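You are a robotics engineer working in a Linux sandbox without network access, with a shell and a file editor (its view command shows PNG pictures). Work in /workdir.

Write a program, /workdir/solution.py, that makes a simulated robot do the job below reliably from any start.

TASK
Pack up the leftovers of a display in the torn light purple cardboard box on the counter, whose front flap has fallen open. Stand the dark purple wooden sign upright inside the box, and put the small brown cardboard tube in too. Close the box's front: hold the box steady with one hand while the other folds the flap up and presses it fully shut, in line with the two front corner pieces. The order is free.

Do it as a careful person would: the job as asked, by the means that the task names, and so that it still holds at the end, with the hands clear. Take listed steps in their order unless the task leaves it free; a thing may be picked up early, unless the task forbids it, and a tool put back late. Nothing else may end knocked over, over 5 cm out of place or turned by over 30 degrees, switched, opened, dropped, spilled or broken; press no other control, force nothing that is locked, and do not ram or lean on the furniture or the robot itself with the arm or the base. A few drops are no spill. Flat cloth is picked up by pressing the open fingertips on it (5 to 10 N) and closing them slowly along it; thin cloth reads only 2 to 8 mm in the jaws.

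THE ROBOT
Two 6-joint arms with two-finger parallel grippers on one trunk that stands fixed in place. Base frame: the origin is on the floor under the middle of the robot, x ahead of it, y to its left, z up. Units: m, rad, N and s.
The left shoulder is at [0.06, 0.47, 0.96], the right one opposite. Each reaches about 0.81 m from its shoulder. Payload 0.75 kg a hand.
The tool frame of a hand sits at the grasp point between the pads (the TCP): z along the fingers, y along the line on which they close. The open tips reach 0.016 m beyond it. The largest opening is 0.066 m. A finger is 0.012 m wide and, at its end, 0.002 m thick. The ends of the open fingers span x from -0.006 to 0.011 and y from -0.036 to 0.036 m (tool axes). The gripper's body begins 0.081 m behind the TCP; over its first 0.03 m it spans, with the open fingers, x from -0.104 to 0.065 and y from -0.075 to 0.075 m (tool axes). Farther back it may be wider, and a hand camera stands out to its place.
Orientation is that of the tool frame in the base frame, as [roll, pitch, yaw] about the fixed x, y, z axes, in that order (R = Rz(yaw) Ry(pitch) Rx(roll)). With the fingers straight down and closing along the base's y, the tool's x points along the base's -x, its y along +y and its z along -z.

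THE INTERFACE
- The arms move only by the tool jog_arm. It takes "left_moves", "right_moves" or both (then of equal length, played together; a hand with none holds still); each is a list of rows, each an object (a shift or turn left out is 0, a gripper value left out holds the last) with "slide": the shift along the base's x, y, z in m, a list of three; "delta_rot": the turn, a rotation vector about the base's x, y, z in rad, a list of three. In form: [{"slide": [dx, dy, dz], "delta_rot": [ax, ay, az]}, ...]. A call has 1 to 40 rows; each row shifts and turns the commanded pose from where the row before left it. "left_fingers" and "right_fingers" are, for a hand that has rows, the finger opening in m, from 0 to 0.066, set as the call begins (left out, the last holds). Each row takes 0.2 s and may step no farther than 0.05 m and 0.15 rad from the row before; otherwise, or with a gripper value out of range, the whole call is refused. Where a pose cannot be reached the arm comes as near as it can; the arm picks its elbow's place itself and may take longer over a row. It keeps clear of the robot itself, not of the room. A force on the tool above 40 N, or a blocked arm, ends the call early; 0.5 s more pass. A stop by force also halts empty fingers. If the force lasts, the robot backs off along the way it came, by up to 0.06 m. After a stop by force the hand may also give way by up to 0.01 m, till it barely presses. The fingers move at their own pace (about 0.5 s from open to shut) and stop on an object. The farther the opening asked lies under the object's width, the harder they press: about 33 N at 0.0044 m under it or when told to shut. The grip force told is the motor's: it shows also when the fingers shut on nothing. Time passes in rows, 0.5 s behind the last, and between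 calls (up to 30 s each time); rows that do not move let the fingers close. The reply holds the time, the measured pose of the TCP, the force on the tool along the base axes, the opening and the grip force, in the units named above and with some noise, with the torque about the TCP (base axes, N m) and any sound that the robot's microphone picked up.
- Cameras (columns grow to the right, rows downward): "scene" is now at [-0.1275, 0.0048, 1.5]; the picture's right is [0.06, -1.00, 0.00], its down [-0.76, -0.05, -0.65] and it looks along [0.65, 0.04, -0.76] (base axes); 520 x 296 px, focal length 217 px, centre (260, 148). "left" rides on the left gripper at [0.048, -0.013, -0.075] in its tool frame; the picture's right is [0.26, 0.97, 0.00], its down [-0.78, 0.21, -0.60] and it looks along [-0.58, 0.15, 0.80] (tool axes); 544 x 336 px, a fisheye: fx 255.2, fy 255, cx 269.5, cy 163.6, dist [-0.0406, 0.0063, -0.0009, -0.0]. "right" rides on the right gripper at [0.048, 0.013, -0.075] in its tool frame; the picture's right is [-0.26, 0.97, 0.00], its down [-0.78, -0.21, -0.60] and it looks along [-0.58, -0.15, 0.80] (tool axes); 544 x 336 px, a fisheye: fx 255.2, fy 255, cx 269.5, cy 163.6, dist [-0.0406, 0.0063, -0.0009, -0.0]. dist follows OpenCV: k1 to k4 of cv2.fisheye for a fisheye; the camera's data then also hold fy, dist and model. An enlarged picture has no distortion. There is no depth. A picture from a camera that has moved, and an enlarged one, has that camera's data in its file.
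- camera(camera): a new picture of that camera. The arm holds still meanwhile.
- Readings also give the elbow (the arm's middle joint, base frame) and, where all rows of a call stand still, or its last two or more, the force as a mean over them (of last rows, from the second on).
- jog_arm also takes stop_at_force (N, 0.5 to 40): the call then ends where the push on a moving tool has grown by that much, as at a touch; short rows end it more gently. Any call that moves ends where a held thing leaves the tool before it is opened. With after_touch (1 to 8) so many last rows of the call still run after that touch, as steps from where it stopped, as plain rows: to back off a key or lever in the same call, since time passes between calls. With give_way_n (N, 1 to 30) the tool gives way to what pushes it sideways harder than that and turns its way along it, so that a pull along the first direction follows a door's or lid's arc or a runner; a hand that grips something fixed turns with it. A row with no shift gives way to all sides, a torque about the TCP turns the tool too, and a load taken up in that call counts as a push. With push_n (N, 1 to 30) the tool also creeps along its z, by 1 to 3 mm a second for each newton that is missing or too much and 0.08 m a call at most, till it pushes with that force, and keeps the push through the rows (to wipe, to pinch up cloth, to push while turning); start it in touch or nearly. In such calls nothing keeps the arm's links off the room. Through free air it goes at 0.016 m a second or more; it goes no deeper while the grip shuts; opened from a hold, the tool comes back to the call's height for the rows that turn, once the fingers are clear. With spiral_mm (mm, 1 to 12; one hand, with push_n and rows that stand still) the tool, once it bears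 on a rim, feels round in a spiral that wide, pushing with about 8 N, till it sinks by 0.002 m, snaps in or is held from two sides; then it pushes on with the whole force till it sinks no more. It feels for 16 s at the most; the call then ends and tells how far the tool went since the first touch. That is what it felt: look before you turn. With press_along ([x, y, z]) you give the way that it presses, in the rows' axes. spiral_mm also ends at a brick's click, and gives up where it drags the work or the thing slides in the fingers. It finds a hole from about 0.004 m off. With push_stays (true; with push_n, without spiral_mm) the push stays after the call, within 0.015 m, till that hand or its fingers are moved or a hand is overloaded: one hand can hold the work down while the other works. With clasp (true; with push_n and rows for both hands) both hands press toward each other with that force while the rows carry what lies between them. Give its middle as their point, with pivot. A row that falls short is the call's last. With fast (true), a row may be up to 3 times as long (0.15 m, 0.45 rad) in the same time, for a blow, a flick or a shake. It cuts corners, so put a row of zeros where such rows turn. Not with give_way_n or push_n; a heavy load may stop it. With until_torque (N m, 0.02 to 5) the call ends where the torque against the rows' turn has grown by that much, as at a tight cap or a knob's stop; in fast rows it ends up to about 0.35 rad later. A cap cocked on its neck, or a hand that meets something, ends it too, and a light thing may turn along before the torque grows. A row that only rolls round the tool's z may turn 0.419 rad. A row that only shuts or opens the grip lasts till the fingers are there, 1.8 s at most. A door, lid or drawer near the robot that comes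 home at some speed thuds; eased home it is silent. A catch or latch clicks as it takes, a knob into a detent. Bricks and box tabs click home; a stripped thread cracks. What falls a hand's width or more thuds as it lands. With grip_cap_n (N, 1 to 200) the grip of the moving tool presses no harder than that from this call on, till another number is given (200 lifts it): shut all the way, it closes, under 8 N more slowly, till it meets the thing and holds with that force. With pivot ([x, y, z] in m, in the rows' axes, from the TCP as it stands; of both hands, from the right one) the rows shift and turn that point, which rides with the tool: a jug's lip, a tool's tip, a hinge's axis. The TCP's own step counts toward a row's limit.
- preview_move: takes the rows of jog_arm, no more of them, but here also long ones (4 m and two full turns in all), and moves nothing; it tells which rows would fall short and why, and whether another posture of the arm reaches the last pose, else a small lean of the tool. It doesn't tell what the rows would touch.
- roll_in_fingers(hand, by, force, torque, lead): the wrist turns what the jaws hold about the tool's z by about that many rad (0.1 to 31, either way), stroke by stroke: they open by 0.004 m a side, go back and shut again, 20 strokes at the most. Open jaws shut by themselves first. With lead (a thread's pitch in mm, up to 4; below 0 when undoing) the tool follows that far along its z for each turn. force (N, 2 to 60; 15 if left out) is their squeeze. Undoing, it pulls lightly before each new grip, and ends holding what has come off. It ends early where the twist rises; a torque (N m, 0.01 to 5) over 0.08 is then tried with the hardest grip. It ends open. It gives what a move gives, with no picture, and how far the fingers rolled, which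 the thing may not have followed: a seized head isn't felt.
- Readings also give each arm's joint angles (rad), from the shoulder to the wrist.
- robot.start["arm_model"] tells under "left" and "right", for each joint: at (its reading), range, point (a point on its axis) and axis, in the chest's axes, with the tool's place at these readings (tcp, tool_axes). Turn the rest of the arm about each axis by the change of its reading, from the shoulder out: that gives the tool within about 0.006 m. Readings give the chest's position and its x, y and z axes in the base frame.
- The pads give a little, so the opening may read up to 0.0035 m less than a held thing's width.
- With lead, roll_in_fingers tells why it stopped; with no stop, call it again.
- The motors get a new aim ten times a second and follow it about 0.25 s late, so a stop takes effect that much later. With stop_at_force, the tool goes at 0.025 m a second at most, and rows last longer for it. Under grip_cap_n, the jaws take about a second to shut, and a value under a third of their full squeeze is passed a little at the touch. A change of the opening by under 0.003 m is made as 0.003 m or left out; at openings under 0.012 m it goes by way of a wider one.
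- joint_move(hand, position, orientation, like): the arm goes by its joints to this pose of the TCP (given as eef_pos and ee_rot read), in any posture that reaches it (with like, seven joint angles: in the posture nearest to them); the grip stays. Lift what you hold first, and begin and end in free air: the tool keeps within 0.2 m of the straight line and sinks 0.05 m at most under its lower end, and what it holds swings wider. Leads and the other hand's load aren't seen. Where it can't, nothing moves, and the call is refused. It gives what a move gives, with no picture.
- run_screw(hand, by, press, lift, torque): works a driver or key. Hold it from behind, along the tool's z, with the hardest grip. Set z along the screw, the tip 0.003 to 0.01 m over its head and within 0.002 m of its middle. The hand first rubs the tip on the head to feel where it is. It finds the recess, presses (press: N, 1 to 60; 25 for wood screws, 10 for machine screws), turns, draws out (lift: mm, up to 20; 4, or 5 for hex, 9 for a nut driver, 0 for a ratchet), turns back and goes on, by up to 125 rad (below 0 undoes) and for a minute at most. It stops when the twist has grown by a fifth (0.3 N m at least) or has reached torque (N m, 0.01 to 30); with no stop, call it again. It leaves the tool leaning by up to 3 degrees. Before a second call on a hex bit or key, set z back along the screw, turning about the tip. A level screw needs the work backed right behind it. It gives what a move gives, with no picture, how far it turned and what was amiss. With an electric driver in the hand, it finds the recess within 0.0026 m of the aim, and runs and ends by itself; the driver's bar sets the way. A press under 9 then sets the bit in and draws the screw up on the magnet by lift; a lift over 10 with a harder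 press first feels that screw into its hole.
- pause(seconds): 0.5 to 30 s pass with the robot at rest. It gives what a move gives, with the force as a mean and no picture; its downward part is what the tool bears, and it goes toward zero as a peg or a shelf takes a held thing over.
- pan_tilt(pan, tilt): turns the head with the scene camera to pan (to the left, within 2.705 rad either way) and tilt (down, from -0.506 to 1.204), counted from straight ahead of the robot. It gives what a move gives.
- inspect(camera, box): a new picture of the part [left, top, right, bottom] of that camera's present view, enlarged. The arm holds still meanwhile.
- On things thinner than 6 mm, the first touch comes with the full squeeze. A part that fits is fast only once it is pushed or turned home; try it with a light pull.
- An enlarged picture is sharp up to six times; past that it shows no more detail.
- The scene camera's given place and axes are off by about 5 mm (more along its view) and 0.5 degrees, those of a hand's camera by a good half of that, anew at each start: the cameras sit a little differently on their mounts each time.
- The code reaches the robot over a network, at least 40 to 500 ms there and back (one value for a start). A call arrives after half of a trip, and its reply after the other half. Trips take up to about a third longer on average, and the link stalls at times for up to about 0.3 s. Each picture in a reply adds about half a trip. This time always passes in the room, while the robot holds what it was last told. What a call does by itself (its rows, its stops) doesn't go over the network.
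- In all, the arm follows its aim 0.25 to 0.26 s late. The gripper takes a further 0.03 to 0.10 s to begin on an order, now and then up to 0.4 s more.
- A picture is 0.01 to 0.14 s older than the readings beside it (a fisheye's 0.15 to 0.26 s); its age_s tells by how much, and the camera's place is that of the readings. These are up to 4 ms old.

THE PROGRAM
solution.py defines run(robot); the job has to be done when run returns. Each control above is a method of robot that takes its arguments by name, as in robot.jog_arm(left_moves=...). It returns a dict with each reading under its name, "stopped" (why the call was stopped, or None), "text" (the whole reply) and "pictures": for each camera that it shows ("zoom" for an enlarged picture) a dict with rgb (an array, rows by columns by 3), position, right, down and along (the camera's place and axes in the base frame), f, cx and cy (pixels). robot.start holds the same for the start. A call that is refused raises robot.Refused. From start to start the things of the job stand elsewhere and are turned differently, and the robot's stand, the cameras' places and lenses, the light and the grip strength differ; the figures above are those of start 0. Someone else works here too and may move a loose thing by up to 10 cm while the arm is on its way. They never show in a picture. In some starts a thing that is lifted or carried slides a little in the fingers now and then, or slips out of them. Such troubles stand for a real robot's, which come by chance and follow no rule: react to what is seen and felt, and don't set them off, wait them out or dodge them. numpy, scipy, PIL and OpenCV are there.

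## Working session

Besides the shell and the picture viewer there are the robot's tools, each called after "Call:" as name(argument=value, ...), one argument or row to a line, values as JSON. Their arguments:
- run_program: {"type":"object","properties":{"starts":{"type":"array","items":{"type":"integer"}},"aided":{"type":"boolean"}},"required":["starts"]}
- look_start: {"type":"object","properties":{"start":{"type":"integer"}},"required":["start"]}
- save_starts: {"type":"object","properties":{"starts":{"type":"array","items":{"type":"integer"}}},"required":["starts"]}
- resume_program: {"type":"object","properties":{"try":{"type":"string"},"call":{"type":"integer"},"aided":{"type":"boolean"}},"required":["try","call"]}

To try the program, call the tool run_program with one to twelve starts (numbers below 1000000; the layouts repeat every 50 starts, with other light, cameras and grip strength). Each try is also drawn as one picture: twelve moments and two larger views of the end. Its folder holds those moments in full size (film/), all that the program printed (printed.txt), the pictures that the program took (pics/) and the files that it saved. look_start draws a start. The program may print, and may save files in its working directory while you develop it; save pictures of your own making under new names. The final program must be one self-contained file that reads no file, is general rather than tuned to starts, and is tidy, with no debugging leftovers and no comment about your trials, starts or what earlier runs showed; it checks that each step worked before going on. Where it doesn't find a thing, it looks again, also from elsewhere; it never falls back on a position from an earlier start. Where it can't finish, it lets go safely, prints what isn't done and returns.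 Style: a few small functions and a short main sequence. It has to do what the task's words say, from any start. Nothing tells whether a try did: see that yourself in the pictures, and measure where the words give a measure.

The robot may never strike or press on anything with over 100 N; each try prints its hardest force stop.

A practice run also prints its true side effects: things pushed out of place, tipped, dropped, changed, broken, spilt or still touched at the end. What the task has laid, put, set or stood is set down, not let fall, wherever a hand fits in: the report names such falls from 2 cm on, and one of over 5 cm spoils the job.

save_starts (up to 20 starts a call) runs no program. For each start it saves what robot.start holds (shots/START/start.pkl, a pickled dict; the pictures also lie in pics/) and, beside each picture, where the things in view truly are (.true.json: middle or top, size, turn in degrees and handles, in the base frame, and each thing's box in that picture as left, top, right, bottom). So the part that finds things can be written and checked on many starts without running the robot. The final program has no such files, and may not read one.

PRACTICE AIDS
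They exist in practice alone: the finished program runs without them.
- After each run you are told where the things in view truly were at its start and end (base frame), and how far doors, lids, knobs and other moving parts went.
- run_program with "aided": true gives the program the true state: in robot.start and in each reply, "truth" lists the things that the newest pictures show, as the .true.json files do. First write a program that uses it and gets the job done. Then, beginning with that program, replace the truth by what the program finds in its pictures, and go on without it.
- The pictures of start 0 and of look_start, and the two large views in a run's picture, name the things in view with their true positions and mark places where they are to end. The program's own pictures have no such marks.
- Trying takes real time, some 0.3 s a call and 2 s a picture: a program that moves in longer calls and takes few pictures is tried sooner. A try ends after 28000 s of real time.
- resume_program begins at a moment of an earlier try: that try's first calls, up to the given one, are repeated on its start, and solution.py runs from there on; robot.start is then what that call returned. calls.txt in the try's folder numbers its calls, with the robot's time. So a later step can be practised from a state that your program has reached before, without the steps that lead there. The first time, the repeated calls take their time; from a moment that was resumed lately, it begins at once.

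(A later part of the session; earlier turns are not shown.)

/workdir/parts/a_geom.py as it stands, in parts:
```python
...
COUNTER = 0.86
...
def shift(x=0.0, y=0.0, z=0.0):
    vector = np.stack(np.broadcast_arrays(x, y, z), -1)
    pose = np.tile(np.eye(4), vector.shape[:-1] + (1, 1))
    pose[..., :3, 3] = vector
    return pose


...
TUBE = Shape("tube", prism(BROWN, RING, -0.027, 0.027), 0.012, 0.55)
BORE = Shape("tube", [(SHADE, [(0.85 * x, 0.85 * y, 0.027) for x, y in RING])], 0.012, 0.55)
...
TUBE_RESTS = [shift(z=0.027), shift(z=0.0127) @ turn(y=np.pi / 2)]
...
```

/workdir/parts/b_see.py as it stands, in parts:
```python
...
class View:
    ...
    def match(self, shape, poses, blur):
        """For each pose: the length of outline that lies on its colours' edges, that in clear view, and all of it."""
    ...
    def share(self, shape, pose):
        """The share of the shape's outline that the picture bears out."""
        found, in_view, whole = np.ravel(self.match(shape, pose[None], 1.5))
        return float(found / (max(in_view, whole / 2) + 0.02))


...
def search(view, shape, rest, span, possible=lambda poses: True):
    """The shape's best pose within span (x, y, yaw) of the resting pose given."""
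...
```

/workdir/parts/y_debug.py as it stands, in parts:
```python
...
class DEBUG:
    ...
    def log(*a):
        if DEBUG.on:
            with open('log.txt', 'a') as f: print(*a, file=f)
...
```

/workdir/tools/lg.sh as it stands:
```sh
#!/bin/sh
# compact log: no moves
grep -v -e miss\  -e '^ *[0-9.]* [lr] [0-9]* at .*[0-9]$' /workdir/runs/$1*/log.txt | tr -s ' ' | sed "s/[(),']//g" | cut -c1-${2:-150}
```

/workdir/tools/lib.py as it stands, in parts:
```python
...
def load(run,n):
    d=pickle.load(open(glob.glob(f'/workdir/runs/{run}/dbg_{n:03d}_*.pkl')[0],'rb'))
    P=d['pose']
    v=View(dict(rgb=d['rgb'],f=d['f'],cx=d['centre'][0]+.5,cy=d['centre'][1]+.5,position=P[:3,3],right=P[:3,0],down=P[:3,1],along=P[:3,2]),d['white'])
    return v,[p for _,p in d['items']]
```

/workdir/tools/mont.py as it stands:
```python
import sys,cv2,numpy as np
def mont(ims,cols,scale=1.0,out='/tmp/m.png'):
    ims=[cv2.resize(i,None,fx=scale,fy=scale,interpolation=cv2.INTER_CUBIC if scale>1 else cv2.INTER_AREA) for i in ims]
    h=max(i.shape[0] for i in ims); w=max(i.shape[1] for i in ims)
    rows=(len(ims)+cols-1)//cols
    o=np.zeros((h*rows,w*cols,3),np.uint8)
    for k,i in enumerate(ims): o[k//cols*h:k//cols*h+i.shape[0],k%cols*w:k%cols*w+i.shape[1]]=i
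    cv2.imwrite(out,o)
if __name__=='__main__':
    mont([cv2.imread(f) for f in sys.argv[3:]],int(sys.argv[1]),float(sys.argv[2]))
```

Call:
run_program(
  starts=[33,34,11,3,7,13],
)

```text
start 33: the program ran to its end; ended at 257 s after 173 calls; force stops 0; side effects: none; picture: runs/023_start33/film.png
truly, at the start (base frame, m): desk sign middle [0.269, 0.12, 0.93], turned 20.0 degrees; torn display box top [0.431, -0.05, 0.864], turned -90.0 degrees; spent label core middle [0.396, -0.377, 0.887], turned 143.0 degrees; torn display box middle [0.429, -0.05, 0.945], turned -90.0 degrees; torn box flap middle [0.325, -0.058, 0.869], turned to 0.3 degrees (shut 88.0, open 0.0); cash box key middle [0.522, -0.38, 0.946], turned to 0.0 degrees (shut 0.0, open 90.0); price checker switch middle [0.506, 0.438, 0.899], turned to 12.0 degrees (shut -12.0, open 12.0); void key middle [0.506, 0.36, 0.898], slid to -0.0 (shut 0.0, open 0.003); cash box lid middle [0.587, -0.38, 0.95], turned to -0.0 degrees (shut 0.0, open 105.0); clear key middle [0.506, 0.3, 0.898], slid to -0.0 (shut 0.0, open 0.003); mint swirl lid middle [0.55, 0.565, 0.883], turned -90.0 degrees; mint lip balm tester middle [0.55, 0.565, 0.866], turned -90.0 degrees; cash box middle [0.59, -0.38, 0.897], turned -90.0 degrees; lemon swirl lid middle [0.55, 0.64, 0.883], turned -90.0 degrees; lemon lip balm tester middle [0.55, 0.64, 0.866], turned -90.0 degrees
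truly, at the end (base frame, m): desk sign middle [0.446, -0.021, 0.934], turned 66.0 degrees; torn display box top [0.436, -0.044, 0.864], turned -91.0 degrees; spent label core middle [0.47, -0.096, 0.892], turned 171.0 degrees; torn display box middle [0.434, -0.044, 0.945], turned -91.0 degrees; torn box flap middle [0.365, -0.05, 0.893], turned to 88.0 degrees (shut 88.0, open 0.0); void key middle [0.506, 0.36, 0.898], slid to -0.0 (shut 0.0, open 0.003); clear key middle [0.506, 0.3, 0.898], slid to -0.0 (shut 0.0, open 0.003); price checker switch middle [0.506, 0.438, 0.899], turned to 12.0 degrees (shut -12.0, open 12.0); cash box lid middle [0.587, -0.38, 0.95], turned to -0.0 degrees (shut 0.0, open 105.0); cash box middle [0.59, -0.38, 0.897], turned -90.0 degrees; mint swirl lid middle [0.55, 0.565, 0.883], turned -90.0 degrees; mint lip balm tester middle [0.55, 0.565, 0.866], turned -90.0 degrees
truly, parts that move: torn box flap turns from 88 (shut) to 0 (open) degrees: 0.3 at the start, -0 to 88 on the way, 88 at the end; cash box key turns from 0 (shut) to 90 (open) degrees: 0 at the start, 0 to 0 on the way, 0 at the end; price checker switch turns from -12 (shut) to 12 (open) degrees: 12 at the start, 12 to 12 on the way, 12 at the end; void key slides from 0 (shut) to 3 (open) mm: -0 at the start, -0 to -0 on the way, -0 at the end; cash box lid turns from 0 (shut) to 105 (open) degrees: -0 at the start, -0 to -0 on the way, -0 at the end; clear key slides from 0 (shut) to 3 (open) mm: -0 at the start, -0 to -0 on the way, -0 at the end; top supply chest drawer slides from 0 (shut) to 615 (open) mm: 0 at the start, 0 to 0 on the way, 0 at the end; second supply chest drawer slides from 0 (shut) to 615 (open) mm: 0 at the start, 0 to 0 on the way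, 0 at the end

start 34: the program ran to its end; ended at 274 s after 171 calls; force stops 0; side effects: none; picture: runs/023_start34/film.png
truly, at the start (base frame, m): desk sign middle [0.312, 0.254, 0.93], turned 33.0 degrees; torn display box top [0.431, -0.05, 0.864], turned -90.0 degrees; spent label core middle [0.384, -0.274, 0.887], turned -16.0 degrees; torn display box middle [0.429, -0.05, 0.945], turned -90.0 degrees; torn box flap middle [0.325, -0.058, 0.869], turned to 0.3 degrees (shut 88.0, open 0.0); cash box key middle [0.522, -0.38, 0.946], turned to 0.0 degrees (shut 0.0, open 90.0); price checker switch middle [0.506, 0.438, 0.899], turned to 12.0 degrees (shut -12.0, open 12.0); void key middle [0.506, 0.36, 0.898], slid to -0.0 (shut 0.0, open 0.003); cash box lid middle [0.587, -0.38, 0.95], turned to -0.0 degrees (shut 0.0, open 105.0); clear key middle [0.506, 0.3, 0.898], slid to -0.0 (shut 0.0, open 0.003); mint swirl lid middle [0.55, 0.565, 0.883], turned -90.0 degrees; mint lip balm tester middle [0.55, 0.565, 0.866], turned -90.0 degrees; cash box middle [0.59, -0.38, 0.897], turned -90.0 degrees; lemon swirl lid middle [0.55, 0.64, 0.883], turned -90.0 degrees; lemon lip balm tester middle [0.55, 0.64, 0.866], turned -90.0 degrees
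truly, at the end (base frame, m): desk sign middle [0.428, -0.023, 0.934], turned 90.0 degrees; torn display box top [0.441, -0.052, 0.864], turned -92.0 degrees; spent label core middle [0.476, -0.096, 0.892], turned -39.0 degrees; torn display box middle [0.439, -0.052, 0.945], turned -92.0 degrees; torn box flap middle [0.37, -0.056, 0.893], turned to 88.0 degrees (shut 88.0, open 0.0); void key middle [0.506, 0.36, 0.898], slid to -0.0 (shut 0.0, open 0.003); clear key middle [0.506, 0.3, 0.898], slid to -0.0 (shut 0.0, open 0.003); price checker switch middle [0.506, 0.438, 0.899], turned to 12.0 degrees (shut -12.0, open 12.0); cash box lid middle [0.587, -0.38, 0.95], turned to -0.0 degrees (shut 0.0, open 105.0); cash box middle [0.59, -0.38, 0.897], turned -90.0 degrees; mint swirl lid middle [0.55, 0.565, 0.883], turned -90.0 degrees; mint lip balm tester middle [0.55, 0.565, 0.866], turned -90.0 degrees
truly, parts that move: torn box flap turns from 88 (shut) to 0 (open) degrees: 0.3 at the start, 0.3 to 88 on the way, 88 at the end; cash box key turns from 0 (shut) to 90 (open) degrees: 0 at the start, 0 to 0 on the way, 0 at the end; price checker switch turns from -12 (shut) to 12 (open) degrees: 12 at the start, 12 to 12 on the way, 12 at the end; void key slides from 0 (shut) to 3 (open) mm: -0 at the start, -0 to -0 on the way, -0 at the end; cash box lid turns from 0 (shut) to 105 (open) degrees: -0 at the start, -0 to -0 on the way, -0 at the end; clear key slides from 0 (shut) to 3 (open) mm: -0 at the start, -0 to -0 on the way, -0 at the end; top supply chest drawer slides from 0 (shut) to 615 (open) mm: 0 at the start, 0 to 0 on the way, 0 at the end; second supply chest drawer slides from 0 (shut) to 615 (open) mm: 0 at the start, 0 to 0 on the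 way, 0 at the end

start 11: the program ran to its end; ended at 552 s after 328 calls; force stops 0; side effects: none; picture: runs/023_start11/film.png
truly, at the start (base frame, m): desk sign middle [0.281, 0.258, 0.93], turned -14.0 degrees; torn display box top [0.431, 0.0, 0.864], turned -90.0 degrees; spent label core middle [0.339, -0.274, 0.887], turned 66.0 degrees; torn display box middle [0.429, 0.0, 0.945], turned -90.0 degrees; torn box flap middle [0.325, -0.008, 0.869], turned to 0.3 degrees (shut 88.0, open 0.0); price checker switch middle [0.506, 0.488, 0.899], turned to 12.0 degrees (shut -12.0, open 12.0); cash box key middle [0.522, -0.33, 0.946], turned to 0.0 degrees (shut 0.0, open 90.0); void key middle [0.506, 0.41, 0.898], slid to -0.0 (shut 0.0, open 0.003); clear key middle [0.506, 0.35, 0.898], slid to -0.0 (shut 0.0, open 0.003); cash box lid middle [0.587, -0.33, 0.95], turned to -0.0 degrees (shut 0.0, open 105.0); mint swirl lid middle [0.55, 0.615, 0.883], turned -90.0 degrees; mint lip balm tester middle [0.55, 0.615, 0.866], turned -90.0 degrees; cash box middle [0.59, -0.33, 0.897], turned -90.0 degrees; lemon swirl lid middle [0.55, 0.69, 0.883], turned -90.0 degrees; lemon lip balm tester middle [0.55, 0.69, 0.866], turned -90.0 degrees
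truly, at the end (base frame, m): desk sign middle [0.445, 0.036, 0.934], turned 62.0 degrees; torn display box top [0.436, 0.001, 0.864], turned -89.0 degrees; spent label core middle [0.471, -0.032, 0.892], turned 87.0 degrees; torn display box middle [0.435, 0.001, 0.945], turned -89.0 degrees; torn box flap middle [0.366, -0.007, 0.894], turned to 88.0 degrees (shut 88.0, open 0.0); clear key middle [0.506, 0.35, 0.898], slid to -0.0 (shut 0.0, open 0.003); void key middle [0.506, 0.41, 0.898], slid to -0.0 (shut 0.0, open 0.003); price checker switch middle [0.506, 0.488, 0.899], turned to 12.0 degrees (shut -12.0, open 12.0); cash box lid middle [0.587, -0.33, 0.95], turned to -0.0 degrees (shut 0.0, open 105.0); cash box middle [0.59, -0.33, 0.897], turned -90.0 degrees
truly, parts that move: torn box flap turns from 88 (shut) to 0 (open) degrees: 0.3 at the start, 0.1 to 88 on the way, 88 at the end; price checker switch turns from -12 (shut) to 12 (open) degrees: 12 at the start, 12 to 12 on the way, 12 at the end; cash box key turns from 0 (shut) to 90 (open) degrees: 0 at the start, 0 to 0 on the way, 0 at the end; void key slides from 0 (shut) to 3 (open) mm: -0 at the start, -0 to -0 on the way, -0 at the end; clear key slides from 0 (shut) to 3 (open) mm: -0 at the start, -0 to -0 on the way, -0 at the end; cash box lid turns from 0 (shut) to 105 (open) degrees: -0 at the start, -0 to -0 on the way, -0 at the end; top supply chest drawer slides from 0 (shut) to 615 (open) mm: 0 at the start, 0 to 0 on the way, 0 at the end; second supply chest drawer slides from 0 (shut) to 615 (open) mm: 0 at the start, 0 to 0 on the way, 0 at the end
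Setback: test drop
Setback: the sign is not where it was
Setback: the sign is not where it was
Setback: the right arm was stopped: stopped in row 1 (right hand): the held thing left the tool; the commanded pose is now the measured one

start 3: the program ran to its end; ended at 540 s after 321 calls; force stops 1, the hardest at 40 N; side effects: none; picture: runs/023_start3/film.png
truly, at the start (base frame, m): desk sign middle [0.421, 0.16, 0.93], turned -95.0 degrees; torn display box top [0.481, -0.05, 0.864], turned -90.0 degrees; spent label core middle [0.355, -0.296, 0.887], turned -113.0 degrees; torn display box middle [0.479, -0.05, 0.945], turned -90.0 degrees; torn box flap middle [0.375, -0.058, 0.869], turned to 0.3 degrees (shut 88.0, open 0.0); price checker switch middle [0.556, 0.437, 0.899], turned to 12.0 degrees (shut -12.0, open 12.0); void key middle [0.556, 0.36, 0.898], slid to -0.0 (shut 0.0, open 0.003); clear key middle [0.556, 0.3, 0.898], slid to -0.0 (shut 0.0, open 0.003); mint swirl lid middle [0.6, 0.565, 0.883], turned -90.0 degrees; mint lip balm tester middle [0.6, 0.565, 0.866], turned -90.0 degrees; cash box key middle [0.572, -0.38, 0.946], turned to 0.0 degrees (shut 0.0, open 90.0); lemon swirl lid middle [0.6, 0.64, 0.883], turned -90.0 degrees
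truly, at the end (base frame, m): desk sign middle [0.507, -0.008, 0.934], turned -117.0 degrees; torn display box top [0.493, -0.052, 0.864], turned -92.0 degrees; spent label core middle [0.529, -0.097, 0.892], turned -105.0 degrees; torn display box middle [0.491, -0.052, 0.945], turned -92.0 degrees; torn box flap middle [0.423, -0.057, 0.893], turned to 88.0 degrees (shut 88.0, open 0.0); void key middle [0.556, 0.36, 0.898], slid to -0.0 (shut 0.0, open 0.003); clear key middle [0.556, 0.3, 0.898], slid to -0.0 (shut 0.0, open 0.003); price checker switch middle [0.556, 0.437, 0.899], turned to 12.0 degrees (shut -12.0, open 12.0); cash box lid middle [0.637, -0.38, 0.95], turned to -0.0 degrees (shut 0.0, open 105.0); cash box middle [0.64, -0.38, 0.897], turned -90.0 degrees
truly, parts that move: torn box flap turns from 88 (shut) to 0 (open) degrees: 0.3 at the start, 0.2 to 88 on the way, 88 at the end; price checker switch turns from -12 (shut) to 12 (open) degrees: 12 at the start, 12 to 12 on the way, 12 at the end; void key slides from 0 (shut) to 3 (open) mm: -0 at the start, -0 to -0 on the way, -0 at the end; clear key slides from 0 (shut) to 3 (open) mm: -0 at the start, -0 to -0 on the way, -0 at the end; cash box key turns from 0 (shut) to 90 (open) degrees: 0 at the start, 0 to 0 on the way, 0 at the end; cash box lid turns from 0 (shut) to 105 (open) degrees: -0 at the start, -0 to -0 on the way, -0 at the end; top supply chest drawer slides from 0 (shut) to 615 (open) mm: 0 at the start, 0 to 0 on the way, 0 at the end; second supply chest drawer slides from 0 (shut) to 615 (open) mm: 0 at the start, 0 to 0 on the way, 0 at the end
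Setback: test drop
Setback: the right arm was stopped: stopped in row 2 (right hand): the force on the tool passed its limit at 40 N (the readings are from after the stop); the commanded pose is now the measured one
Setback: the right arm was stopped: stopped in row 5 (right hand): the held thing left the tool; the commanded pose is now the measured one

start 7: the program ran to its end; ended at 371 s after 202 calls; force stops 0; side effects: none; picture: runs/023_start7/film.png
truly, at the start (base frame, m): desk sign middle [0.379, 0.247, 0.93], turned -87.0 degrees; torn display box top [0.431, -0.05, 0.864], turned -90.0 degrees; spent label core middle [0.372, -0.299, 0.887], turned 140.0 degrees; torn display box middle [0.429, -0.05, 0.945], turned -90.0 degrees; torn box flap middle [0.325, -0.058, 0.869], turned to 0.3 degrees (shut 88.0, open 0.0); cash box key middle [0.522, -0.38, 0.946], turned to 0.0 degrees (shut 0.0, open 90.0); price checker switch middle [0.506, 0.438, 0.899], turned to 12.0 degrees (shut -12.0, open 12.0); void key middle [0.506, 0.36, 0.898], slid to -0.0 (shut 0.0, open 0.003); cash box lid middle [0.587, -0.38, 0.95], turned to -0.0 degrees (shut 0.0, open 105.0); clear key middle [0.506, 0.3, 0.898], slid to -0.0 (shut 0.0, open 0.003); mint swirl lid middle [0.55, 0.565, 0.883], turned -90.0 degrees; mint lip balm tester middle [0.55, 0.565, 0.866], turned -90.0 degrees; cash box middle [0.59, -0.38, 0.897], turned -90.0 degrees; lemon swirl lid middle [0.55, 0.64, 0.883], turned -90.0 degrees; lemon lip balm tester middle [0.55, 0.64, 0.866], turned -90.0 degrees
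truly, at the end (base frame, m): desk sign middle [0.44, -0.023, 0.934], turned -91.0 degrees; torn display box top [0.436, -0.05, 0.864], turned -90.0 degrees; spent label core middle [0.469, -0.092, 0.892], turned 27.0 degrees; torn display box middle [0.433, -0.05, 0.945], turned -90.0 degrees; torn box flap middle [0.365, -0.057, 0.893], turned to 88.0 degrees (shut 88.0, open 0.0); void key middle [0.506, 0.36, 0.898], slid to -0.0 (shut 0.0, open 0.003); clear key middle [0.506, 0.3, 0.898], slid to -0.0 (shut 0.0, open 0.003); price checker switch middle [0.506, 0.438, 0.899], turned to 12.0 degrees (shut -12.0, open 12.0); cash box lid middle [0.587, -0.38, 0.95], turned to -0.0 degrees (shut 0.0, open 105.0); cash box middle [0.59, -0.38, 0.897], turned -90.0 degrees; mint swirl lid middle [0.55, 0.565, 0.883], turned -90.0 degrees; mint lip balm tester middle [0.55, 0.565, 0.866], turned -90.0 degrees
truly, parts that move: torn box flap turns from 88 (shut) to 0 (open) degrees: 0.3 at the start, 0.1 to 88 on the way, 88 at the end; cash box key turns from 0 (shut) to 90 (open) degrees: 0 at the start, 0 to 0 on the way, 0 at the end; price checker switch turns from -12 (shut) to 12 (open) degrees: 12 at the start, 12 to 12 on the way, 12 at the end; void key slides from 0 (shut) to 3 (open) mm: -0 at the start, -0 to -0 on the way, -0 at the end; cash box lid turns from 0 (shut) to 105 (open) degrees: -0 at the start, -0 to -0 on the way, -0 at the end; clear key slides from 0 (shut) to 3 (open) mm: -0 at the start, -0 to -0 on the way, -0 at the end; top supply chest drawer slides from 0 (shut) to 615 (open) mm: 0 at the start, 0 to 0 on the way, 0 at the end; second supply chest drawer slides from 0 (shut) to 615 (open) mm: 0 at the start, 0 to 0 on the way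, 0 at the end
Setback: test drop

start 13: the program ran to its end; ended at 378 s after 276 calls; force stops 1, the hardest at 40 N; side effects: block sign tipped; picture: runs/023_start13/film.png
truly, at the start (base frame, m): desk sign middle [0.467, 0.183, 0.93], turned 153.0 degrees; torn display box top [0.417, -0.093, 0.864], turned -108.0 degrees; spent label core middle [0.248, -0.349, 0.887], turned -78.0 degrees; torn display box middle [0.415, -0.093, 0.945], turned -108.0 degrees; torn box flap middle [0.313, -0.069, 0.869], turned to 0.3 degrees (shut 88.0, open 0.0); price checker switch middle [0.506, 0.388, 0.899], turned to 12.0 degrees (shut -12.0, open 12.0); void key middle [0.506, 0.31, 0.898], slid to -0.0 (shut 0.0, open 0.003); mint swirl lid middle [0.55, 0.515, 0.883], turned -90.0 degrees; mint lip balm tester middle [0.55, 0.515, 0.866], turned -90.0 degrees; lemon swirl lid middle [0.55, 0.59, 0.883], turned -90.0 degrees; lemon lip balm tester middle [0.55, 0.59, 0.866], turned -90.0 degrees; cash box key middle [0.522, -0.43, 0.946], turned to 0.0 degrees (shut 0.0, open 90.0); mint lip balm middle [0.55, 0.705, 0.877], turned -85.0 degrees
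truly, at the end (base frame, m): desk sign middle [0.344, -0.028, 0.895], turned 99.0 degrees; torn display box top [0.437, -0.106, 0.864], turned -123.0 degrees; spent label core middle [0.232, -0.038, 0.872], turned 164.0 degrees; torn display box middle [0.434, -0.105, 0.945], turned -123.0 degrees; torn box flap middle [0.343, -0.055, 0.869], turned to 0.4 degrees (shut 88.0, open 0.0); price checker switch middle [0.506, 0.388, 0.899], turned to 12.0 degrees (shut -12.0, open 12.0); void key middle [0.506, 0.31, 0.898], slid to -0.0 (shut 0.0, open 0.003); clear key middle [0.506, 0.25, 0.898], slid to -0.0 (shut 0.0, open 0.003); cash box lid middle [0.587, -0.43, 0.95], turned to -0.0 degrees (shut 0.0, open 105.0); mint swirl lid middle [0.55, 0.515, 0.883], turned -90.0 degrees; mint lip balm tester middle [0.55, 0.515, 0.866], turned -90.0 degrees; cash box middle [0.59, -0.43, 0.897], turned -90.0 degrees; lemon swirl lid middle [0.55, 0.59, 0.883], turned -90.0 degrees; lemon lip balm tester middle [0.55, 0.59, 0.866], turned -90.0 degrees
truly, parts that move: torn box flap turns from 88 (shut) to 0 (open) degrees: 0.3 at the start, 0.3 to 0.5 on the way, 0.4 at the end; price checker switch turns from -12 (shut) to 12 (open) degrees: 12 at the start, 12 to 12 on the way, 12 at the end; void key slides from 0 (shut) to 3 (open) mm: -0 at the start, -0 to -0 on the way, -0 at the end; cash box key turns from 0 (shut) to 90 (open) degrees: 0 at the start, 0 to 0 on the way, 0 at the end; cash box lid turns from 0 (shut) to 105 (open) degrees: -0 at the start, -0 to -0 on the way, -0 at the end; clear key slides from 0 (shut) to 3 (open) mm: -0 at the start, -0 to -0 on the way, -0 at the end; top supply chest drawer slides from 0 (shut) to 615 (open) mm: 0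 at the start, 0 to 0 on the way, 0 at the end; second supply chest drawer slides from 0 (shut) to 615 (open) mm: 0 at the start, 0 to 0 on the way, 0 at the end
Setback: test drop
Setback: the tube is not where it was
Setback: the right arm was stopped: stopped in row 2 (right hand): the force on the tool passed its limit at 40 N (the readings are from after the stop); the commanded pose is now the measured one
Setback: the tube is not where it was
Setback: the tube is not where it was
Setback: the tube is not where it was
Setback: test drop
Setback: the sign is not where it was
Setback: the sign is not where it was
Setback: the sign is not where it was
Setback: the sign is not where it was
Setback: the sign is not where it was
Not done: the tube is not seen in the box
Not done: the sign is not seen standing in the box
Not done: the flap is not seen shut
```

```bash
cd /workdir && tools/lg.sh 023_start13 130 | grep -v -e "cash" -e "confirm \[box" | sed -n 1,200p | awk 'NR>18' | head -90
```

```text
strayed tube None
PIC 13 sight_right [tube 0.95 0.16] [ 1.9 2.3 -0.3 -0.2 0.6 0.1]
strayed box 0
PLAN tube right 0.63 [37 8 11 15] [48 46 37] [111 -48] 34
strayed box 1
PIC 16 sight_right [box 0.44 0.66] [ 5.4 -8.9 0.1 4.1 1.8 -3.1]
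PLAN tube right 0.7 [89 8 14 16] [29 73 45] [110 -38] 34
TROUBLE drop []
SETBACK test drop
guess box [344.1 -82.2 860. ] 0.6
PIC 18 flap [flap 0.83 0.43] 2
guess sign [469.2 181. 860. ] 0.68
PIC 20 confirm [sign 0.68 0.52] [469.5 180.2 860. ] 152
PIC 21 confirm [tube 0.28 0.06] [ 409.6 -199.3 891. ] -15
guess tube [222.5 -49.2 887. ] 0.73
PIC 22 confirm [tube 0.6 0.13] [231.7 -50.2 887. ] -17
STEP tube
PLAN tube left 1.64 [23 8 8 13] [65 17 9] [113 -29] 51
PLAN tube right 0.58 [20 9 17 16] [57 82 47] [110 -36] 34
PIC 23 sight_right [tube 0.55 0.15] [-18.9 -14.8 16.8 5.3 0.7 1. ]
PIC 24 confirm [tube 0.05 0.07] [184.5 -25.1 887. ] -9
strayed tube None
PIC 25 sight_right [tube 0.18 0.15] [ 2.3 1. 3.4 0.3 -0.3 -0.1]
SETBACK the tube is not where it was
guess box [344.2 -82.3 860. ] 0.6
PIC 27 flap [flap 0.85 0.43] 3
guess sign [469.5 180.9 860. ] 0.68
PIC 29 confirm [sign 0.68 0.52] [469.4 180.2 860. ] 152
PIC 30 confirm [tube 0.26 0.06] [ 410. -198.5 891. ] -15
guess tube [222.3 -49.4 887. ] 0.74
PIC 31 confirm [tube 0.6 0.13] [231.6 -50.2 887. ] -130
STEP tube
PLAN tube left 1.5 [23 7 16 16] [56 21 13] [110 -10] 50
PLAN tube right 0.57 [20 9 12 15] [94 68 34] [111 -48] 35
PIC 32 sight_right [tube 0.59 0.16] [-21.4 -2.6 20.2 -4.3 0.3 -0.1]
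PIC 33 confirm [tube 0.13 0.02] [205.5 -47.4 887. ] -152
strayed tube None
PIC 34 sight_right [tube 0.4 0.16] [ 1. -0. 3.2 1. -0.2 0.1]
 111.1 r 2 at [227.4 -46. 44.5] F [0.2 1.1 0.5] w 0.0501 0.0 stops so far: 1 the hardest at 40 N stopped in row 2 right hand: the 
SETBACK the right arm was stopped: stopped in row 2 right hand: the force on the tool passed its limit at 40 N the readings are fr
 112.1 l 2 at [270.4 359.8 269.3] F [-0.9 1.9 -3.5] w 0.0661 0.1 stops so far: 1 the hardest at 40 N
 114.8 r 9 at [210.9 -44.9 206. ] F [0.3 -0.1 -8.1] w 0.0501 0.0 stops so far: 1 the hardest at 40 N
 118.7 r 16 at [ 272.8 -355.7 273.2] F [-2.8 -0.8 -8.1] w 0.0501 0.1 stops so far: 1 the hardest at 40 N
 119.7 r 2 at [ 272.8 -359.2 267.2] F [2.2 -0.2 -8.0] w 0.0661 0.1 stops so far: 1 the hardest at 40 N
guess box [344.3 -82.3 860. ] 0.6
PIC 36 flap [flap 0.83 0.43] 2
guess sign [469.4 180.7 860. ] 0.68
PIC 38 confirm [sign 0.69 0.52] [469. 180.2 860. ] 153
PIC 39 confirm [tube 0.28 0.06] [ 409.6 -199.9 891. ] -15
guess tube [222.4 -49.3 887. ] 0.73
PIC 40 confirm [tube 0.6 0.13] [231.7 -50.2 887. ] -17
STEP tube
PLAN tube left 1.72 [30 5 9 14] [68 22 14] [112 -20] 51
PLAN tube right 0.58 [21 10 14 14] [96 71 38] [112 -42] 36
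 130.5 r 16 at [194.1 -71.4 194.3] F [0.5 -12.4 -5.4] w 0.0661 0.1 stops so far: 1 the hardest at 40 N
 132.3 r 6 at [194.7 -68. 93.8] F [-0.7 0.9 6.3] w 0.0661 0.1 stops so far: 1 the hardest at 40 N
 133.4 r 2 at [197.7 -64.8 83.2] F [-1.9 -3.2 3.7] w 0.0661 0.1 stops so far: 1 the hardest at 40 N
PIC 41 sight_right [tube 0.19 0.16] [ 3.4 -1.2 5.1 -0.6 -0.5 -0.2]
SETBACK the tube is not where it was
 136.2 l 2 at [270.4 359.8 269.3] F [1.8 -1.2 -0.1] w 0.0661 0.1 stops so far: 1 the hardest at 40 N
 138.3 r 7 at [183.6 -68.8 202.6] F [1.0 1.5 -7.5] w 0.0661 0.0 stops so far: 1 the hardest at 40 N
 142.1 r 16 at [ 269.4 -358.5 266.5] F [-6.0 -2.7 -9.5] w 0.0661 0.0 stops so far: 1 the hardest at 40 N
 143.1 r 2 at [ 271.5 -360. 269.5] F [-3.8 -2.8 -9.5] w 0.0661 0.2 stops so far: 1 the hardest at 40 N
guess box [344.2 -82.2 860. ] 0.6
PIC 43 flap [flap 0.84 0.43] 2
guess sign [469.2 180.8 860. ] 0.68
PIC 45 confirm [sign 0.69 0.52] [469.3 180.3 860. ] 152
PIC 46 confirm [tube 0.28 0.06] [ 409.6 -200. 891. ] -15
guess tube [222.2 -49.2 887. ] 0.73
PIC 47 confirm [tube 0.57 0.13] [220.7 -49. 887. ] -130
STEP tube
PLAN tube left 1.73 [22 10 10 14] [97 13 5] [112 -29] 50
PLAN tube right 0.63 [21 8 10 16] [45 72 39] [110 -49] 38
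 154.2 r 18 at [186.4 -37.9 187.8] F [0.9 -19.2 -6.7] w 0.0661 0.1 stops so far: 1 the hardest at 40 N
 156.0 r 6 at [185.1 -37.5 86.6] F [0.1 2.0 5.2] w 0.0661 0.1 stops so far: 1 the hardest at 40 N
PIC 48 sight_right [tube 0.27 0.16] [-16.4 -6. -0.2 0.5 0.9 -0. ]
SETBACK the tube is not where it was
 159.0 l 2 at [270.4 359.8 269.3] F [1.7 -0.8 -0.7] w 0.0661 0.0 stops so far: 1 the hardest at 40 N
 161.0 r 7 at [167.2 -29.9 215.2] F [0.3 -22.8 -9.5] w 0.0661 0.0 stops so far: 1 the hardest at 40 N
 165.2 r 18 at [ 271.8 -357.5 263.7] F [0.5 1.7 -6.9] w 0.0661 0.0 stops so far: 1 the hardest at 40 N
 166.3 r 2 at [ 270.2 -359.9 269.7] F [1.9 1.7 -7.9] w 0.0661 0.0 stops so far: 1 the hardest at 40 N
guess box [344.2 -82.3 860. ] 0.6
PIC 50 flap [flap 0.84 0.43] 2
guess sign [469.2 180.8 860. ] 0.68
PIC 52 confirm [sign 0.69 0.52] [469.4 180.2 860. ] 152
PIC 53 confirm [tube 0.27 0.06] [ 410. -199.9 891. ] -15
guess tube [222.1 -49.3 887. ] 0.73
PIC 54 confirm [tube 0.6 0.13] [231.7 -50.2 887. ] -152
STEP tube
PLAN tube left 1.54 [23 10 12 16] [97 16 8] [110 -29] 50
```

View /workdir/runs/023_start13/film.png

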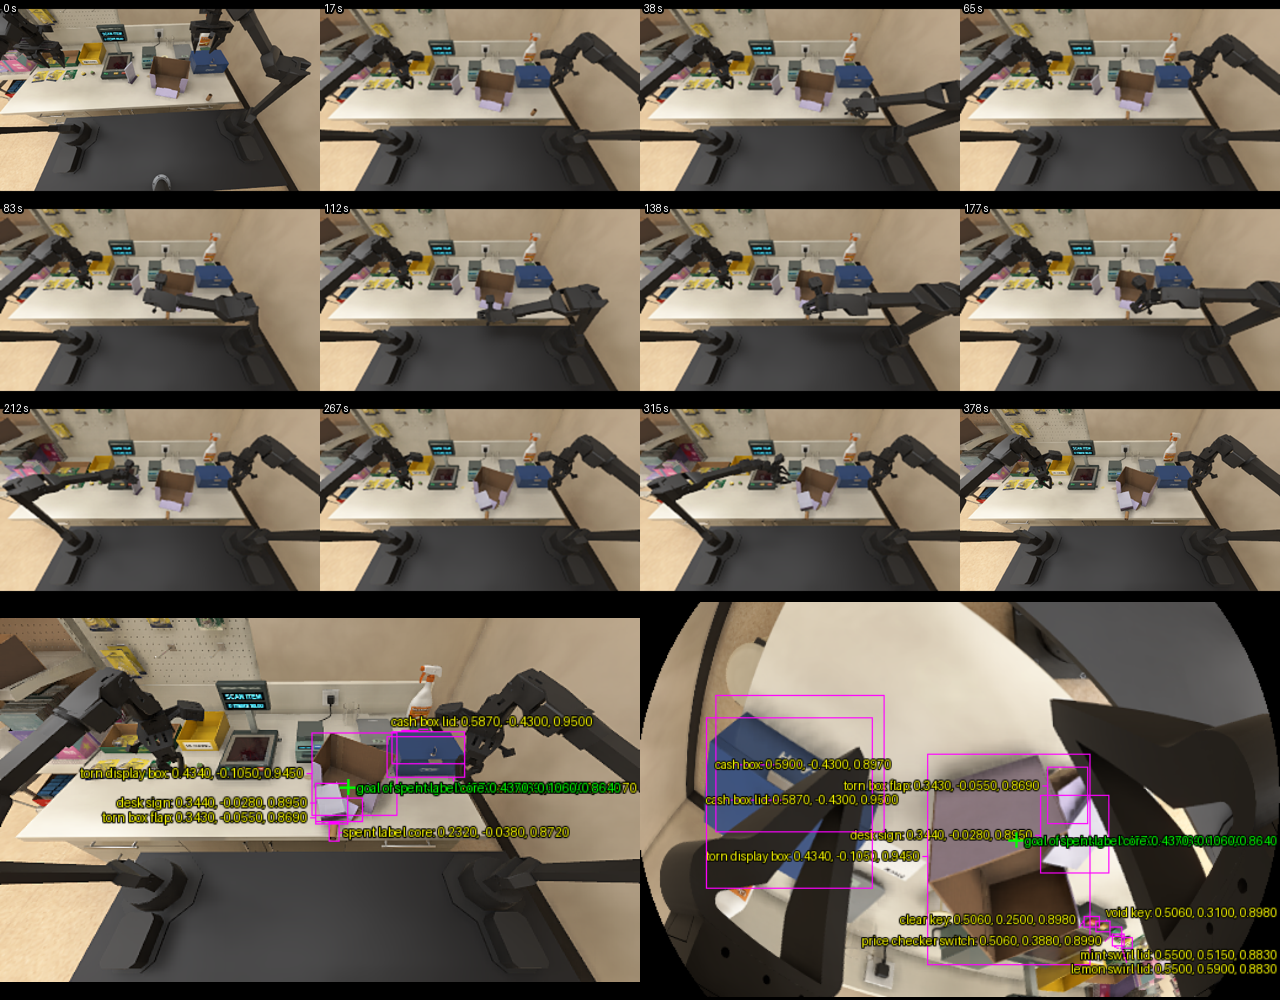

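```bash
cd /workdir && cat tools/lib.py | head -40; python3 tools/mont.py 3 0.7 runs/023_start13/dbg_022* runs/023_start13/dbg_023*png runs/023_start13/dbg_010*png runs/023_start7/dbg_010*png $(ls runs/023_start7/dbg_0{19,20,21}*png) 2>&1 | tail -1; python3 tools/mont.py 3 0.7 runs/023_start13/dbg_022*png runs/023_start13/dbg_023*png runs/023_start13/dbg_010*png runs/023_start7/dbg_010*png $(ls runs/023_start7/dbg_0{20,21}*png)
```

```text
import glob,pickle,sys,time,json
sys.path.insert(0,'/workdir/tools')
from mont import mont
for f in sorted(glob.glob('/workdir/parts/[a-y]_*.py')): exec(compile(open(f).read(),f,'exec'))
np.set_printoptions(precision=4,suppress=True,linewidth=160)
def draw(view,items,im=None):
    im=view.rgb[...,::-1].copy() if im is None else im
    for shape,pose,*col in items:
        for c,f in shape.faces:
            P=carry(pose,np.array(f,float))
            if np.cross(P[1]-P[0],P[2]-P[1])@(P[0]-view.pose[:3,3])<0 and (carry(np.linalg.inv(view.pose),P)[:,2]>0.01).all():
                cv2.polylines(im,[(view.pixels(P)*16).astype(np.int32)],True,col[0] if col else (0,255,0),1,cv2.LINE_AA,4)
    return im
def maskim(view):
    cols=np.array([[255,120,255],[255,255,255],[160,0,110],[0,110,200],[255,60,0],[0,70,0]])
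    return np.clip(np.einsum('chw,ck->hwk',view.masks[:6],cols),0,255).astype(np.uint8)
def truth_poses(things):
    o={}
    for t in things:
        y=np.radians(t.get('yaw',0))
        if t['name']=='torn display box' and 'top' in t: o['box']=shift(*t['top'][:2],COUNTER)@turn(z=y+np.pi/2)@shift(-0.076,-0.007)@turn(z=0.04)
        if t['name']=='desk sign': o['sign']=shift(*t['centre'][:2],COUNTER)@turn(z=y)@shift(0,-0.004)
        if t['name']=='spent label core': o['tube']=shift(*t['centre'])
        if t['name']=='cash box': o['cash']=shift(*t['centre'][:2],COUNTER)
    return o
def layout(n):
    class Rb: start=pickle.load(open(f'/workdir/shots/{n}/start.pkl','rb'))
    d=json.load(open(f'/workdir/shots/{n}/pics/000_scene.true.json'))
    return Rb,truth_poses(d['things'])
DEBUG.on=False
def load(run,n):
    d=pickle.load(open(glob.glob(f'/workdir/runs/{run}/dbg_{n:03d}_*.pkl')[0],'rb'))
    P=d['pose']
    v=View(dict(rgb=d['rgb'],f=d['f'],cx=d['centre'][0]+.5,cy=d['centre'][1]+.5,position=P[:3,3],right=P[:3,0],down=P[:3,1],along=P[:3,2]),d['white'])
    return v,[p for _,p in d['items']]
```

View /tmp/m.png

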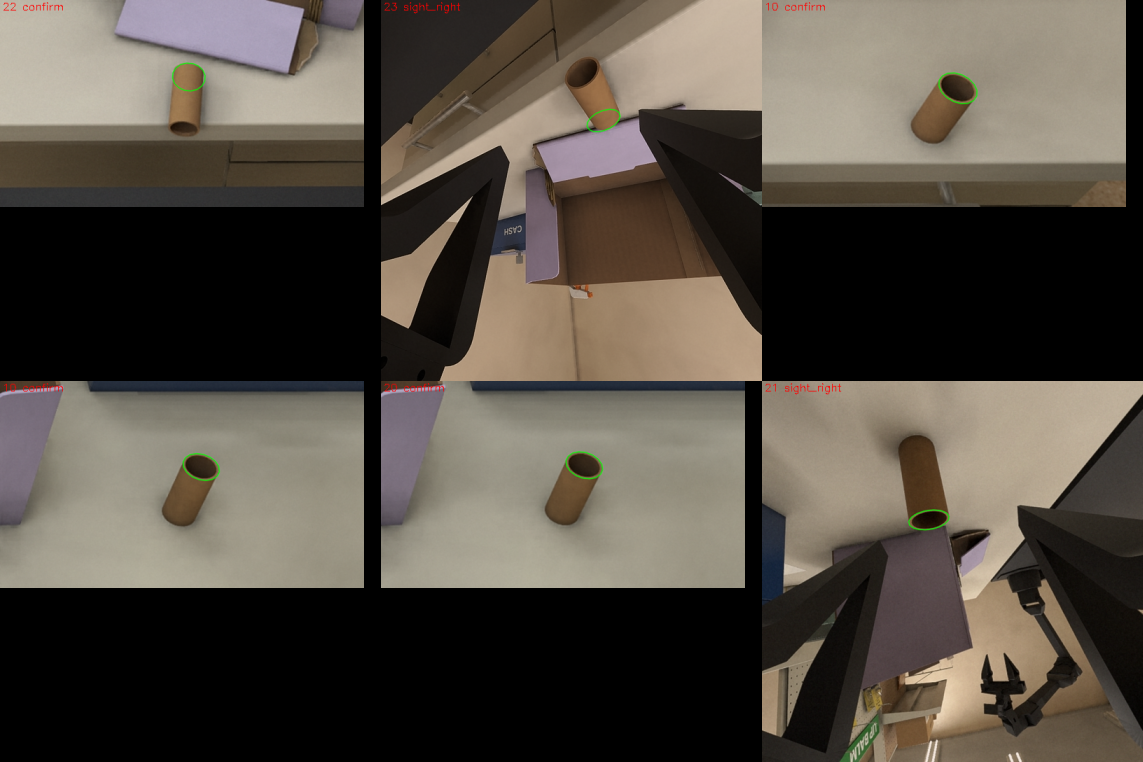

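```bash
cd /workdir && cat > /tmp/t.py <<'E'
exec(open('/workdir/tools/lib.py').read())
import re
o=[];sg=[]
for f in sorted(glob.glob('/workdir/runs/02[0-3]*/log.txt')):
    run=f.split('/')[3];last=None
    for l in open(f):
        m=re.match(r"PIC (\d+) confirm \[\('(tube|sign)', ([\d.]+)",l)
        if m and prev.startswith('guess'):
            if m[2]=='sign': sg.append(float(m[3]));prev=l;continue
            v,(p,)=load(run,int(m[1]))
            if last is None or norm(p[:3,3]-last)>.02:
                last=p[:3,3]
                alt=search(v,TUBE,shift(*p[:2,3],COUNTER)@TUBE_RESTS[int(p[2,2]>.5)],(.03,.03,np.pi))
                o.append(f"{run[1:3]}/{run[9:]}:{'S' if p[2,2]>.5 else 'L'} {v.share(TUBE,p):.2f} b{v.share(BORE,p):.1f} alt {v.share(TUBE,alt):.2f}")
        prev=l
print(' | '.join(o));print(np.percentile(sg,[0,2,5,10,25,50]))
E
python3 /tmp/t.py; rm -f cwd.txt
```

```text
20/11:S 0.87 b1.5 alt 0.73 | 20/12:S 0.91 b1.5 alt 0.68 | 20/12:S 0.29 b0.0 alt 0.92 | 21/14:S 0.89 b1.3 alt 0.72 | 21/15:S 0.92 b1.2 alt 0.77 | 21/16:S 0.89 b1.3 alt 0.73 | 21/19:S 0.86 b1.4 alt 0.67 | 21/20:S 0.91 b1.5 alt 0.67 | 21/21:S 0.85 b1.5 alt 0.65 | 21/22:S 0.86 b1.6 alt 0.60 | 21/23:S 0.90 b1.3 alt 0.69 | 21/24:S 0.93 b1.2 alt 0.87 | 21/27:S 0.85 b1.5 alt 0.65 | 21/30:S 0.90 b1.3 alt 0.89 | 21/9:S 0.94 b1.5 alt 0.87 | 22/14:S 0.90 b1.3 alt 0.72 | 22/16:S 0.89 b1.3 alt 0.73 | 22/28:S 0.94 b1.2 alt 0.89 | 22/29:S 0.92 b1.3 alt 0.82 | 22/31:S 0.92 b1.3 alt 0.84 | 22/32:S 0.88 b1.4 alt 0.70 | 22/33:S 0.91 b1.2 alt 0.74 | 22/33:S 0.13 b0.1 alt 0.85 | 22/33:L 0.86 b0.0 alt 0.22 | 22/33:S 0.22 b-0.1 alt 0.85 | 22/33:L 0.86 b0.0 alt 0.22 | 22/33:S 0.15 b0.0 alt 0.87 | 22/33:L 0.85 b0.0 alt 0.22 | 22/33:S 0.15 b-0.0 alt 0.87 | 22/33:L 0.86 b0.0 alt 0.22 | 22/34:S 0.89 b1.4 alt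 0.87 | 23/11:S 0.87 b1.5 alt 0.73 | 23/13:S 0.91 b1.3 alt 0.68 | 23/13:S 0.60 b-0.0 alt 0.87 | 23/3:S 0.92 b1.3 alt 0.81 | 23/33:S 0.91 b1.2 alt 0.74 | 23/34:S 0.88 b1.4 alt 0.87 | 23/7:S 0.88 b1.4 alt 0.89
[0.1    0.12   0.141  0.161  0.3375 0.57  ]
```

```bash
cd /workdir && for r in 11 3 13; do echo == $r; tools/lg.sh 023_start$r 110 | awk '/TROUBLE/{n++} n>=('$r'==13?2:1)' | grep -e sign -e SETBACK -e touched | grep -v -e strayed | head -$([ $r = 13 ] && echo 9 || echo 44); done
```

```text
== 11
SETBACK test drop
guess sign [171.1 -11.6 860. ] 0.29
PIC 32 confirm [sign 0.21 0.7] [170.4 -10.6 860. ] -88
guess sign [160.8 29.8 904. ] 0.18
PIC 33 confirm [sign 0.16 0.71] [162.7 30.6 904. ] -90
guess sign [179.3 -48.7 904. ] 0.17
PIC 34 confirm [sign 0.17 0.69] [164.6 -45.8 904. ] -85
guess sign [229.8 -8.2 874.5] 0.31
PIC 35 confirm [sign 0.27 0.44] [229.6 -8.5 874.5] -88
guess sign [241.5 -7.6 882.7] 0.64
PIC 36 confirm [sign 0.36 0.68] [241.5 -7.2 882.7] 92
STEP sign
PLAN sign left 0.25 [27 37 50 99] [18 45 50] [-17 287] 89
PLAN sign right 0.21 [31 51 65 99] [24 35 40] [ -17 -273] 89
PIC 37 sight_right [sign 0.52 0.58] [ 5. -10.2 9.8 1. 9.1 -4.2]
SETBACK the sign is not where it was
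guess sign [171.2 -11.7 860. ] 0.29
PIC 41 confirm [sign 0.21 0.72] [170.3 -11.5 860. ] -88
guess sign [160.5 30.5 904. ] 0.18
PIC 42 confirm [sign 0.16 0.71] [162.7 30.6 904. ] -90
guess sign [164.4 -44.8 904. ] 0.19
PIC 43 confirm [sign 0.16 0.7] [167.5 -44.8 904. ] -81
guess sign [229.8 -7.9 874.5] 0.32
PIC 44 confirm [sign 0.28 0.43] [229.6 -8.5 874.5] -88
guess sign [241.5 -7.5 882.7] 0.64
PIC 45 confirm [sign 0.36 0.68] [241.6 -7.3 882.7] 92
STEP sign
PLAN sign left 0.19 [27 34 47 99] [23 43 48] [ -5 269] 89
PLAN sign right 0.17 [31 50 64 99] [30 32 49] [ -18 -262] 89
PIC 46 sight_right [sign 0.15 0.72] [ 4.1 -4.3 -0.3 -2.1 2. -0.3]
SETBACK the sign is not where it was
guess sign [171.2 -11.8 860. ] 0.29
PIC 50 confirm [sign 0.21 0.72] [170.3 -11.4 860. ] -88
guess sign [160.8 30.2 904. ] 0.18
PIC 51 confirm [sign 0.16 0.72] [162.7 30.6 904. ] -90
guess sign [179.6 -48.7 904. ] 0.17
PIC 52 confirm [sign 0.16 0.69] [164.2 -45.8 904. ] -86
guess sign [229.7 -8.2 874.5] 0.32
PIC 53 confirm [sign 0.29 0.43] [229.6 -8.6 874.5] -88
guess sign [241.7 -7.5 882.7] 0.64
PIC 54 confirm [sign 0.36 0.68] [241.6 -7. 882.7] 92
STEP sign
PLAN sign left 0.18 [27 33 47 99] [23 44 49] [ -6 273] 89
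PLAN sign right 0.16 [31 50 65 99] [31 32 48] [ -25 -263] 89
== 3
/workdir/runs/023_start3/log.txt:SETBACK test drop
/workdir/runs/023_start3/log.txt:guess sign [184.6 -44.8 860. ] 0.3
/workdir/runs/023_start3/log.txt:PIC 32 confirm [sign 0.27 0.57] [184.4 -46.3 860. ] 92
/workdir/runs/023_start3/log.txt:guess sign [ 218.7 -141.2 904. ] 0.25
/workdir/runs/023_start3/log.txt:PIC 33 confirm [sign 0.24 0.54] [ 220.6 -142.6 904. ] 92
/workdir/runs/023_start3/log.txt:guess sign [217.9 5.8 904. ] 0.25
/workdir/runs/023_start3/log.txt:PIC 34 confirm [sign 0.24 0.54] [216.7 4.7 904. ] 91
/workdir/runs/023_start3/log.txt:guess sign [274.2 -46.3 874.5] 0.51
/workdir/runs/023_start3/log.txt:PIC 35 confirm [sign 0.5 0.62] [273.6 -46.2 874.5] -89
/workdir/runs/023_start3/log.txt:STEP sign
/workdir/runs/023_start3/log.txt:PLAN sign left 0.05 [21 34 48 99] [42 73 73] [-23 290] 89
/workdir/runs/023_start3/log.txt:PLAN sign right 0.03 [23 60 75 99] [56 67 68] [ -24 -261] 90
/workdir/runs/023_start3/log.txt:PIC 36 sight_right [sign 0.49 0.42] [ 7. -12.3 8.4 -3.6 7.5 -2.9]
/workdir/runs/023_start3/log.txt:PIC 37 confirm [sign 0.49 0.61] [273.6 -46. 874.5] -89
/workdir/runs/023_start3/log.txt:PIC 38 sight_right [sign 0.34 0.34] [-6.1 -2.4 -2.6 -0.4 1.6 1.1]
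/workdir/runs/023_start3/log.txt:SETBACK the right arm was stopped: stopped in row 2 right hand: the force on 
/workdir/runs/023_start3/log.txt:guess sign [185.5 -44.7 860. ] 0.3
/workdir/runs/023_start3/log.txt:PIC 42 confirm [sign 0.27 0.57] [184.9 -45.9 860. ] 92
/workdir/runs/023_start3/log.txt:guess sign [ 218.3 -141.2 904. ] 0.24
/workdir/runs/023_start3/log.txt:PIC 43 confirm [sign 0.24 0.54] [ 221.1 -142.6 904. ] 92
/workdir/runs/023_start3/log.txt:guess sign [218.1 5.8 904. ] 0.24
/workdir/runs/023_start3/log.txt:PIC 44 confirm [sign 0.23 0.54] [216.9 5.1 904. ] 92
/workdir/runs/023_start3/log.txt:guess sign [274.6 -46.2 874.5] 0.51
/workdir/runs/023_start3/log.txt:PIC 45 confirm [sign 0.51 0.62] [274. -45.8 874.5] -89
/workdir/runs/023_start3/log.txt:STEP sign
/workdir/runs/023_start3/log.txt:PLAN sign left 0.04 [21 32 47 99] [44 99 73] [ -1 291] 89
/workdir/runs/023_start3/log.txt:PLAN sign right 0.03 [23 60 74 99] [60 56 68] [ -7 -270] 90
/workdir/runs/023_start3/log.txt:PIC 46 sight_right [sign 0.53 0.44] [ 7.8 -10. 5.7 -2.7 8.1 -2.5]
/workdir/runs/023_start3/log.txt:PIC 47 confirm [sign 0.5 0.62] [274.1 -46. 874.5] -89
/workdir/runs/023_start3/log.txt:PIC 48 sight_right [sign 0.38 0.36] [-4.7 1.6 -2.7 -0.6 1.3 0.6]
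/workdir/runs/023_start3/log.txt:PLAN sign right 0.12 [49 60 75 99] [26 60 68] [ -42 -261] 90
/workdir/runs/023_start3/log.txt:PIC 52 held [sign 0.12 0.13] [ 2.3 -5.3 6.1 0.8 2. -0.3]
/workdir/runs/023_start3/log.txt:PLAN sign right 0.01 [99 60 75 99] [62 62 68] [ -42 -261] 90
/workdir/runs/023_start3/log.txt:PIC 53 held [sign 0.26 0.21] [ 0.1 -5.1 7.9 1.2 5.8 -3.5]
/workdir/runs/023_start3/log.txt:touched at [ 0.6 1.8 -5.6 -4.4 -5.4 3. ]
/workdir/runs/023_start3/log.txt:guess sign [ 395.2 -341.4 860. ] 0.21
/workdir/runs/023_start3/log.txt:PIC 57 confirm [sign 0.17 0.85] [ 382.7 -336. 860. ] 164
/workdir/runs/023_start3/log.txt:guess sign [ 388. -323.7 904. ] 0.18
/workdir/runs/023_start3/log.txt:PIC 58 confirm [sign 0.15 0.89] [ 398.2 -329. 904. ] 175
/workdir/runs/023_start3/log.txt:guess sign [ 365.7 -315.9 904. ] 0.73
/workdir/runs/023_start3/log.txt:PIC 59 confirm [sign 0.69 0.58] [ 365.9 -315.4 904. ] 88
/workdir/runs/023_start3/log.txt:STEP sign
/workdir/runs/023_start3/log.txt:PLAN sign left 970330392.24 [48 5 11 7] [-567 -506 12] [73 36] 40
/workdir/runs/023_start3/log.txt:PLAN sign right 0.41 [40 25 31 10] [43 46 33] [82 46] 38
== 13
SETBACK test drop
guess sign [304.7 -17.5 860. ] 0.2
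PIC 72 confirm [sign 0.12 0.56] [312. -29.6 860. ] 80
guess sign [286.2 -76.7 904. ] 0.2
PIC 73 confirm [sign 0.12 0.53] [296.5 -79.2 904. ] 50
guess sign [ 377.5 -200.6 904. ] 0.38
PIC 74 confirm [sign 0.26 0.53] [ 358.2 -189.1 904. ] 153
guess sign [444. 7.1 874.5] 0.43
PIC 75 confirm [sign 0.33 0.63] [445.2 4.9 874.5] -68
```

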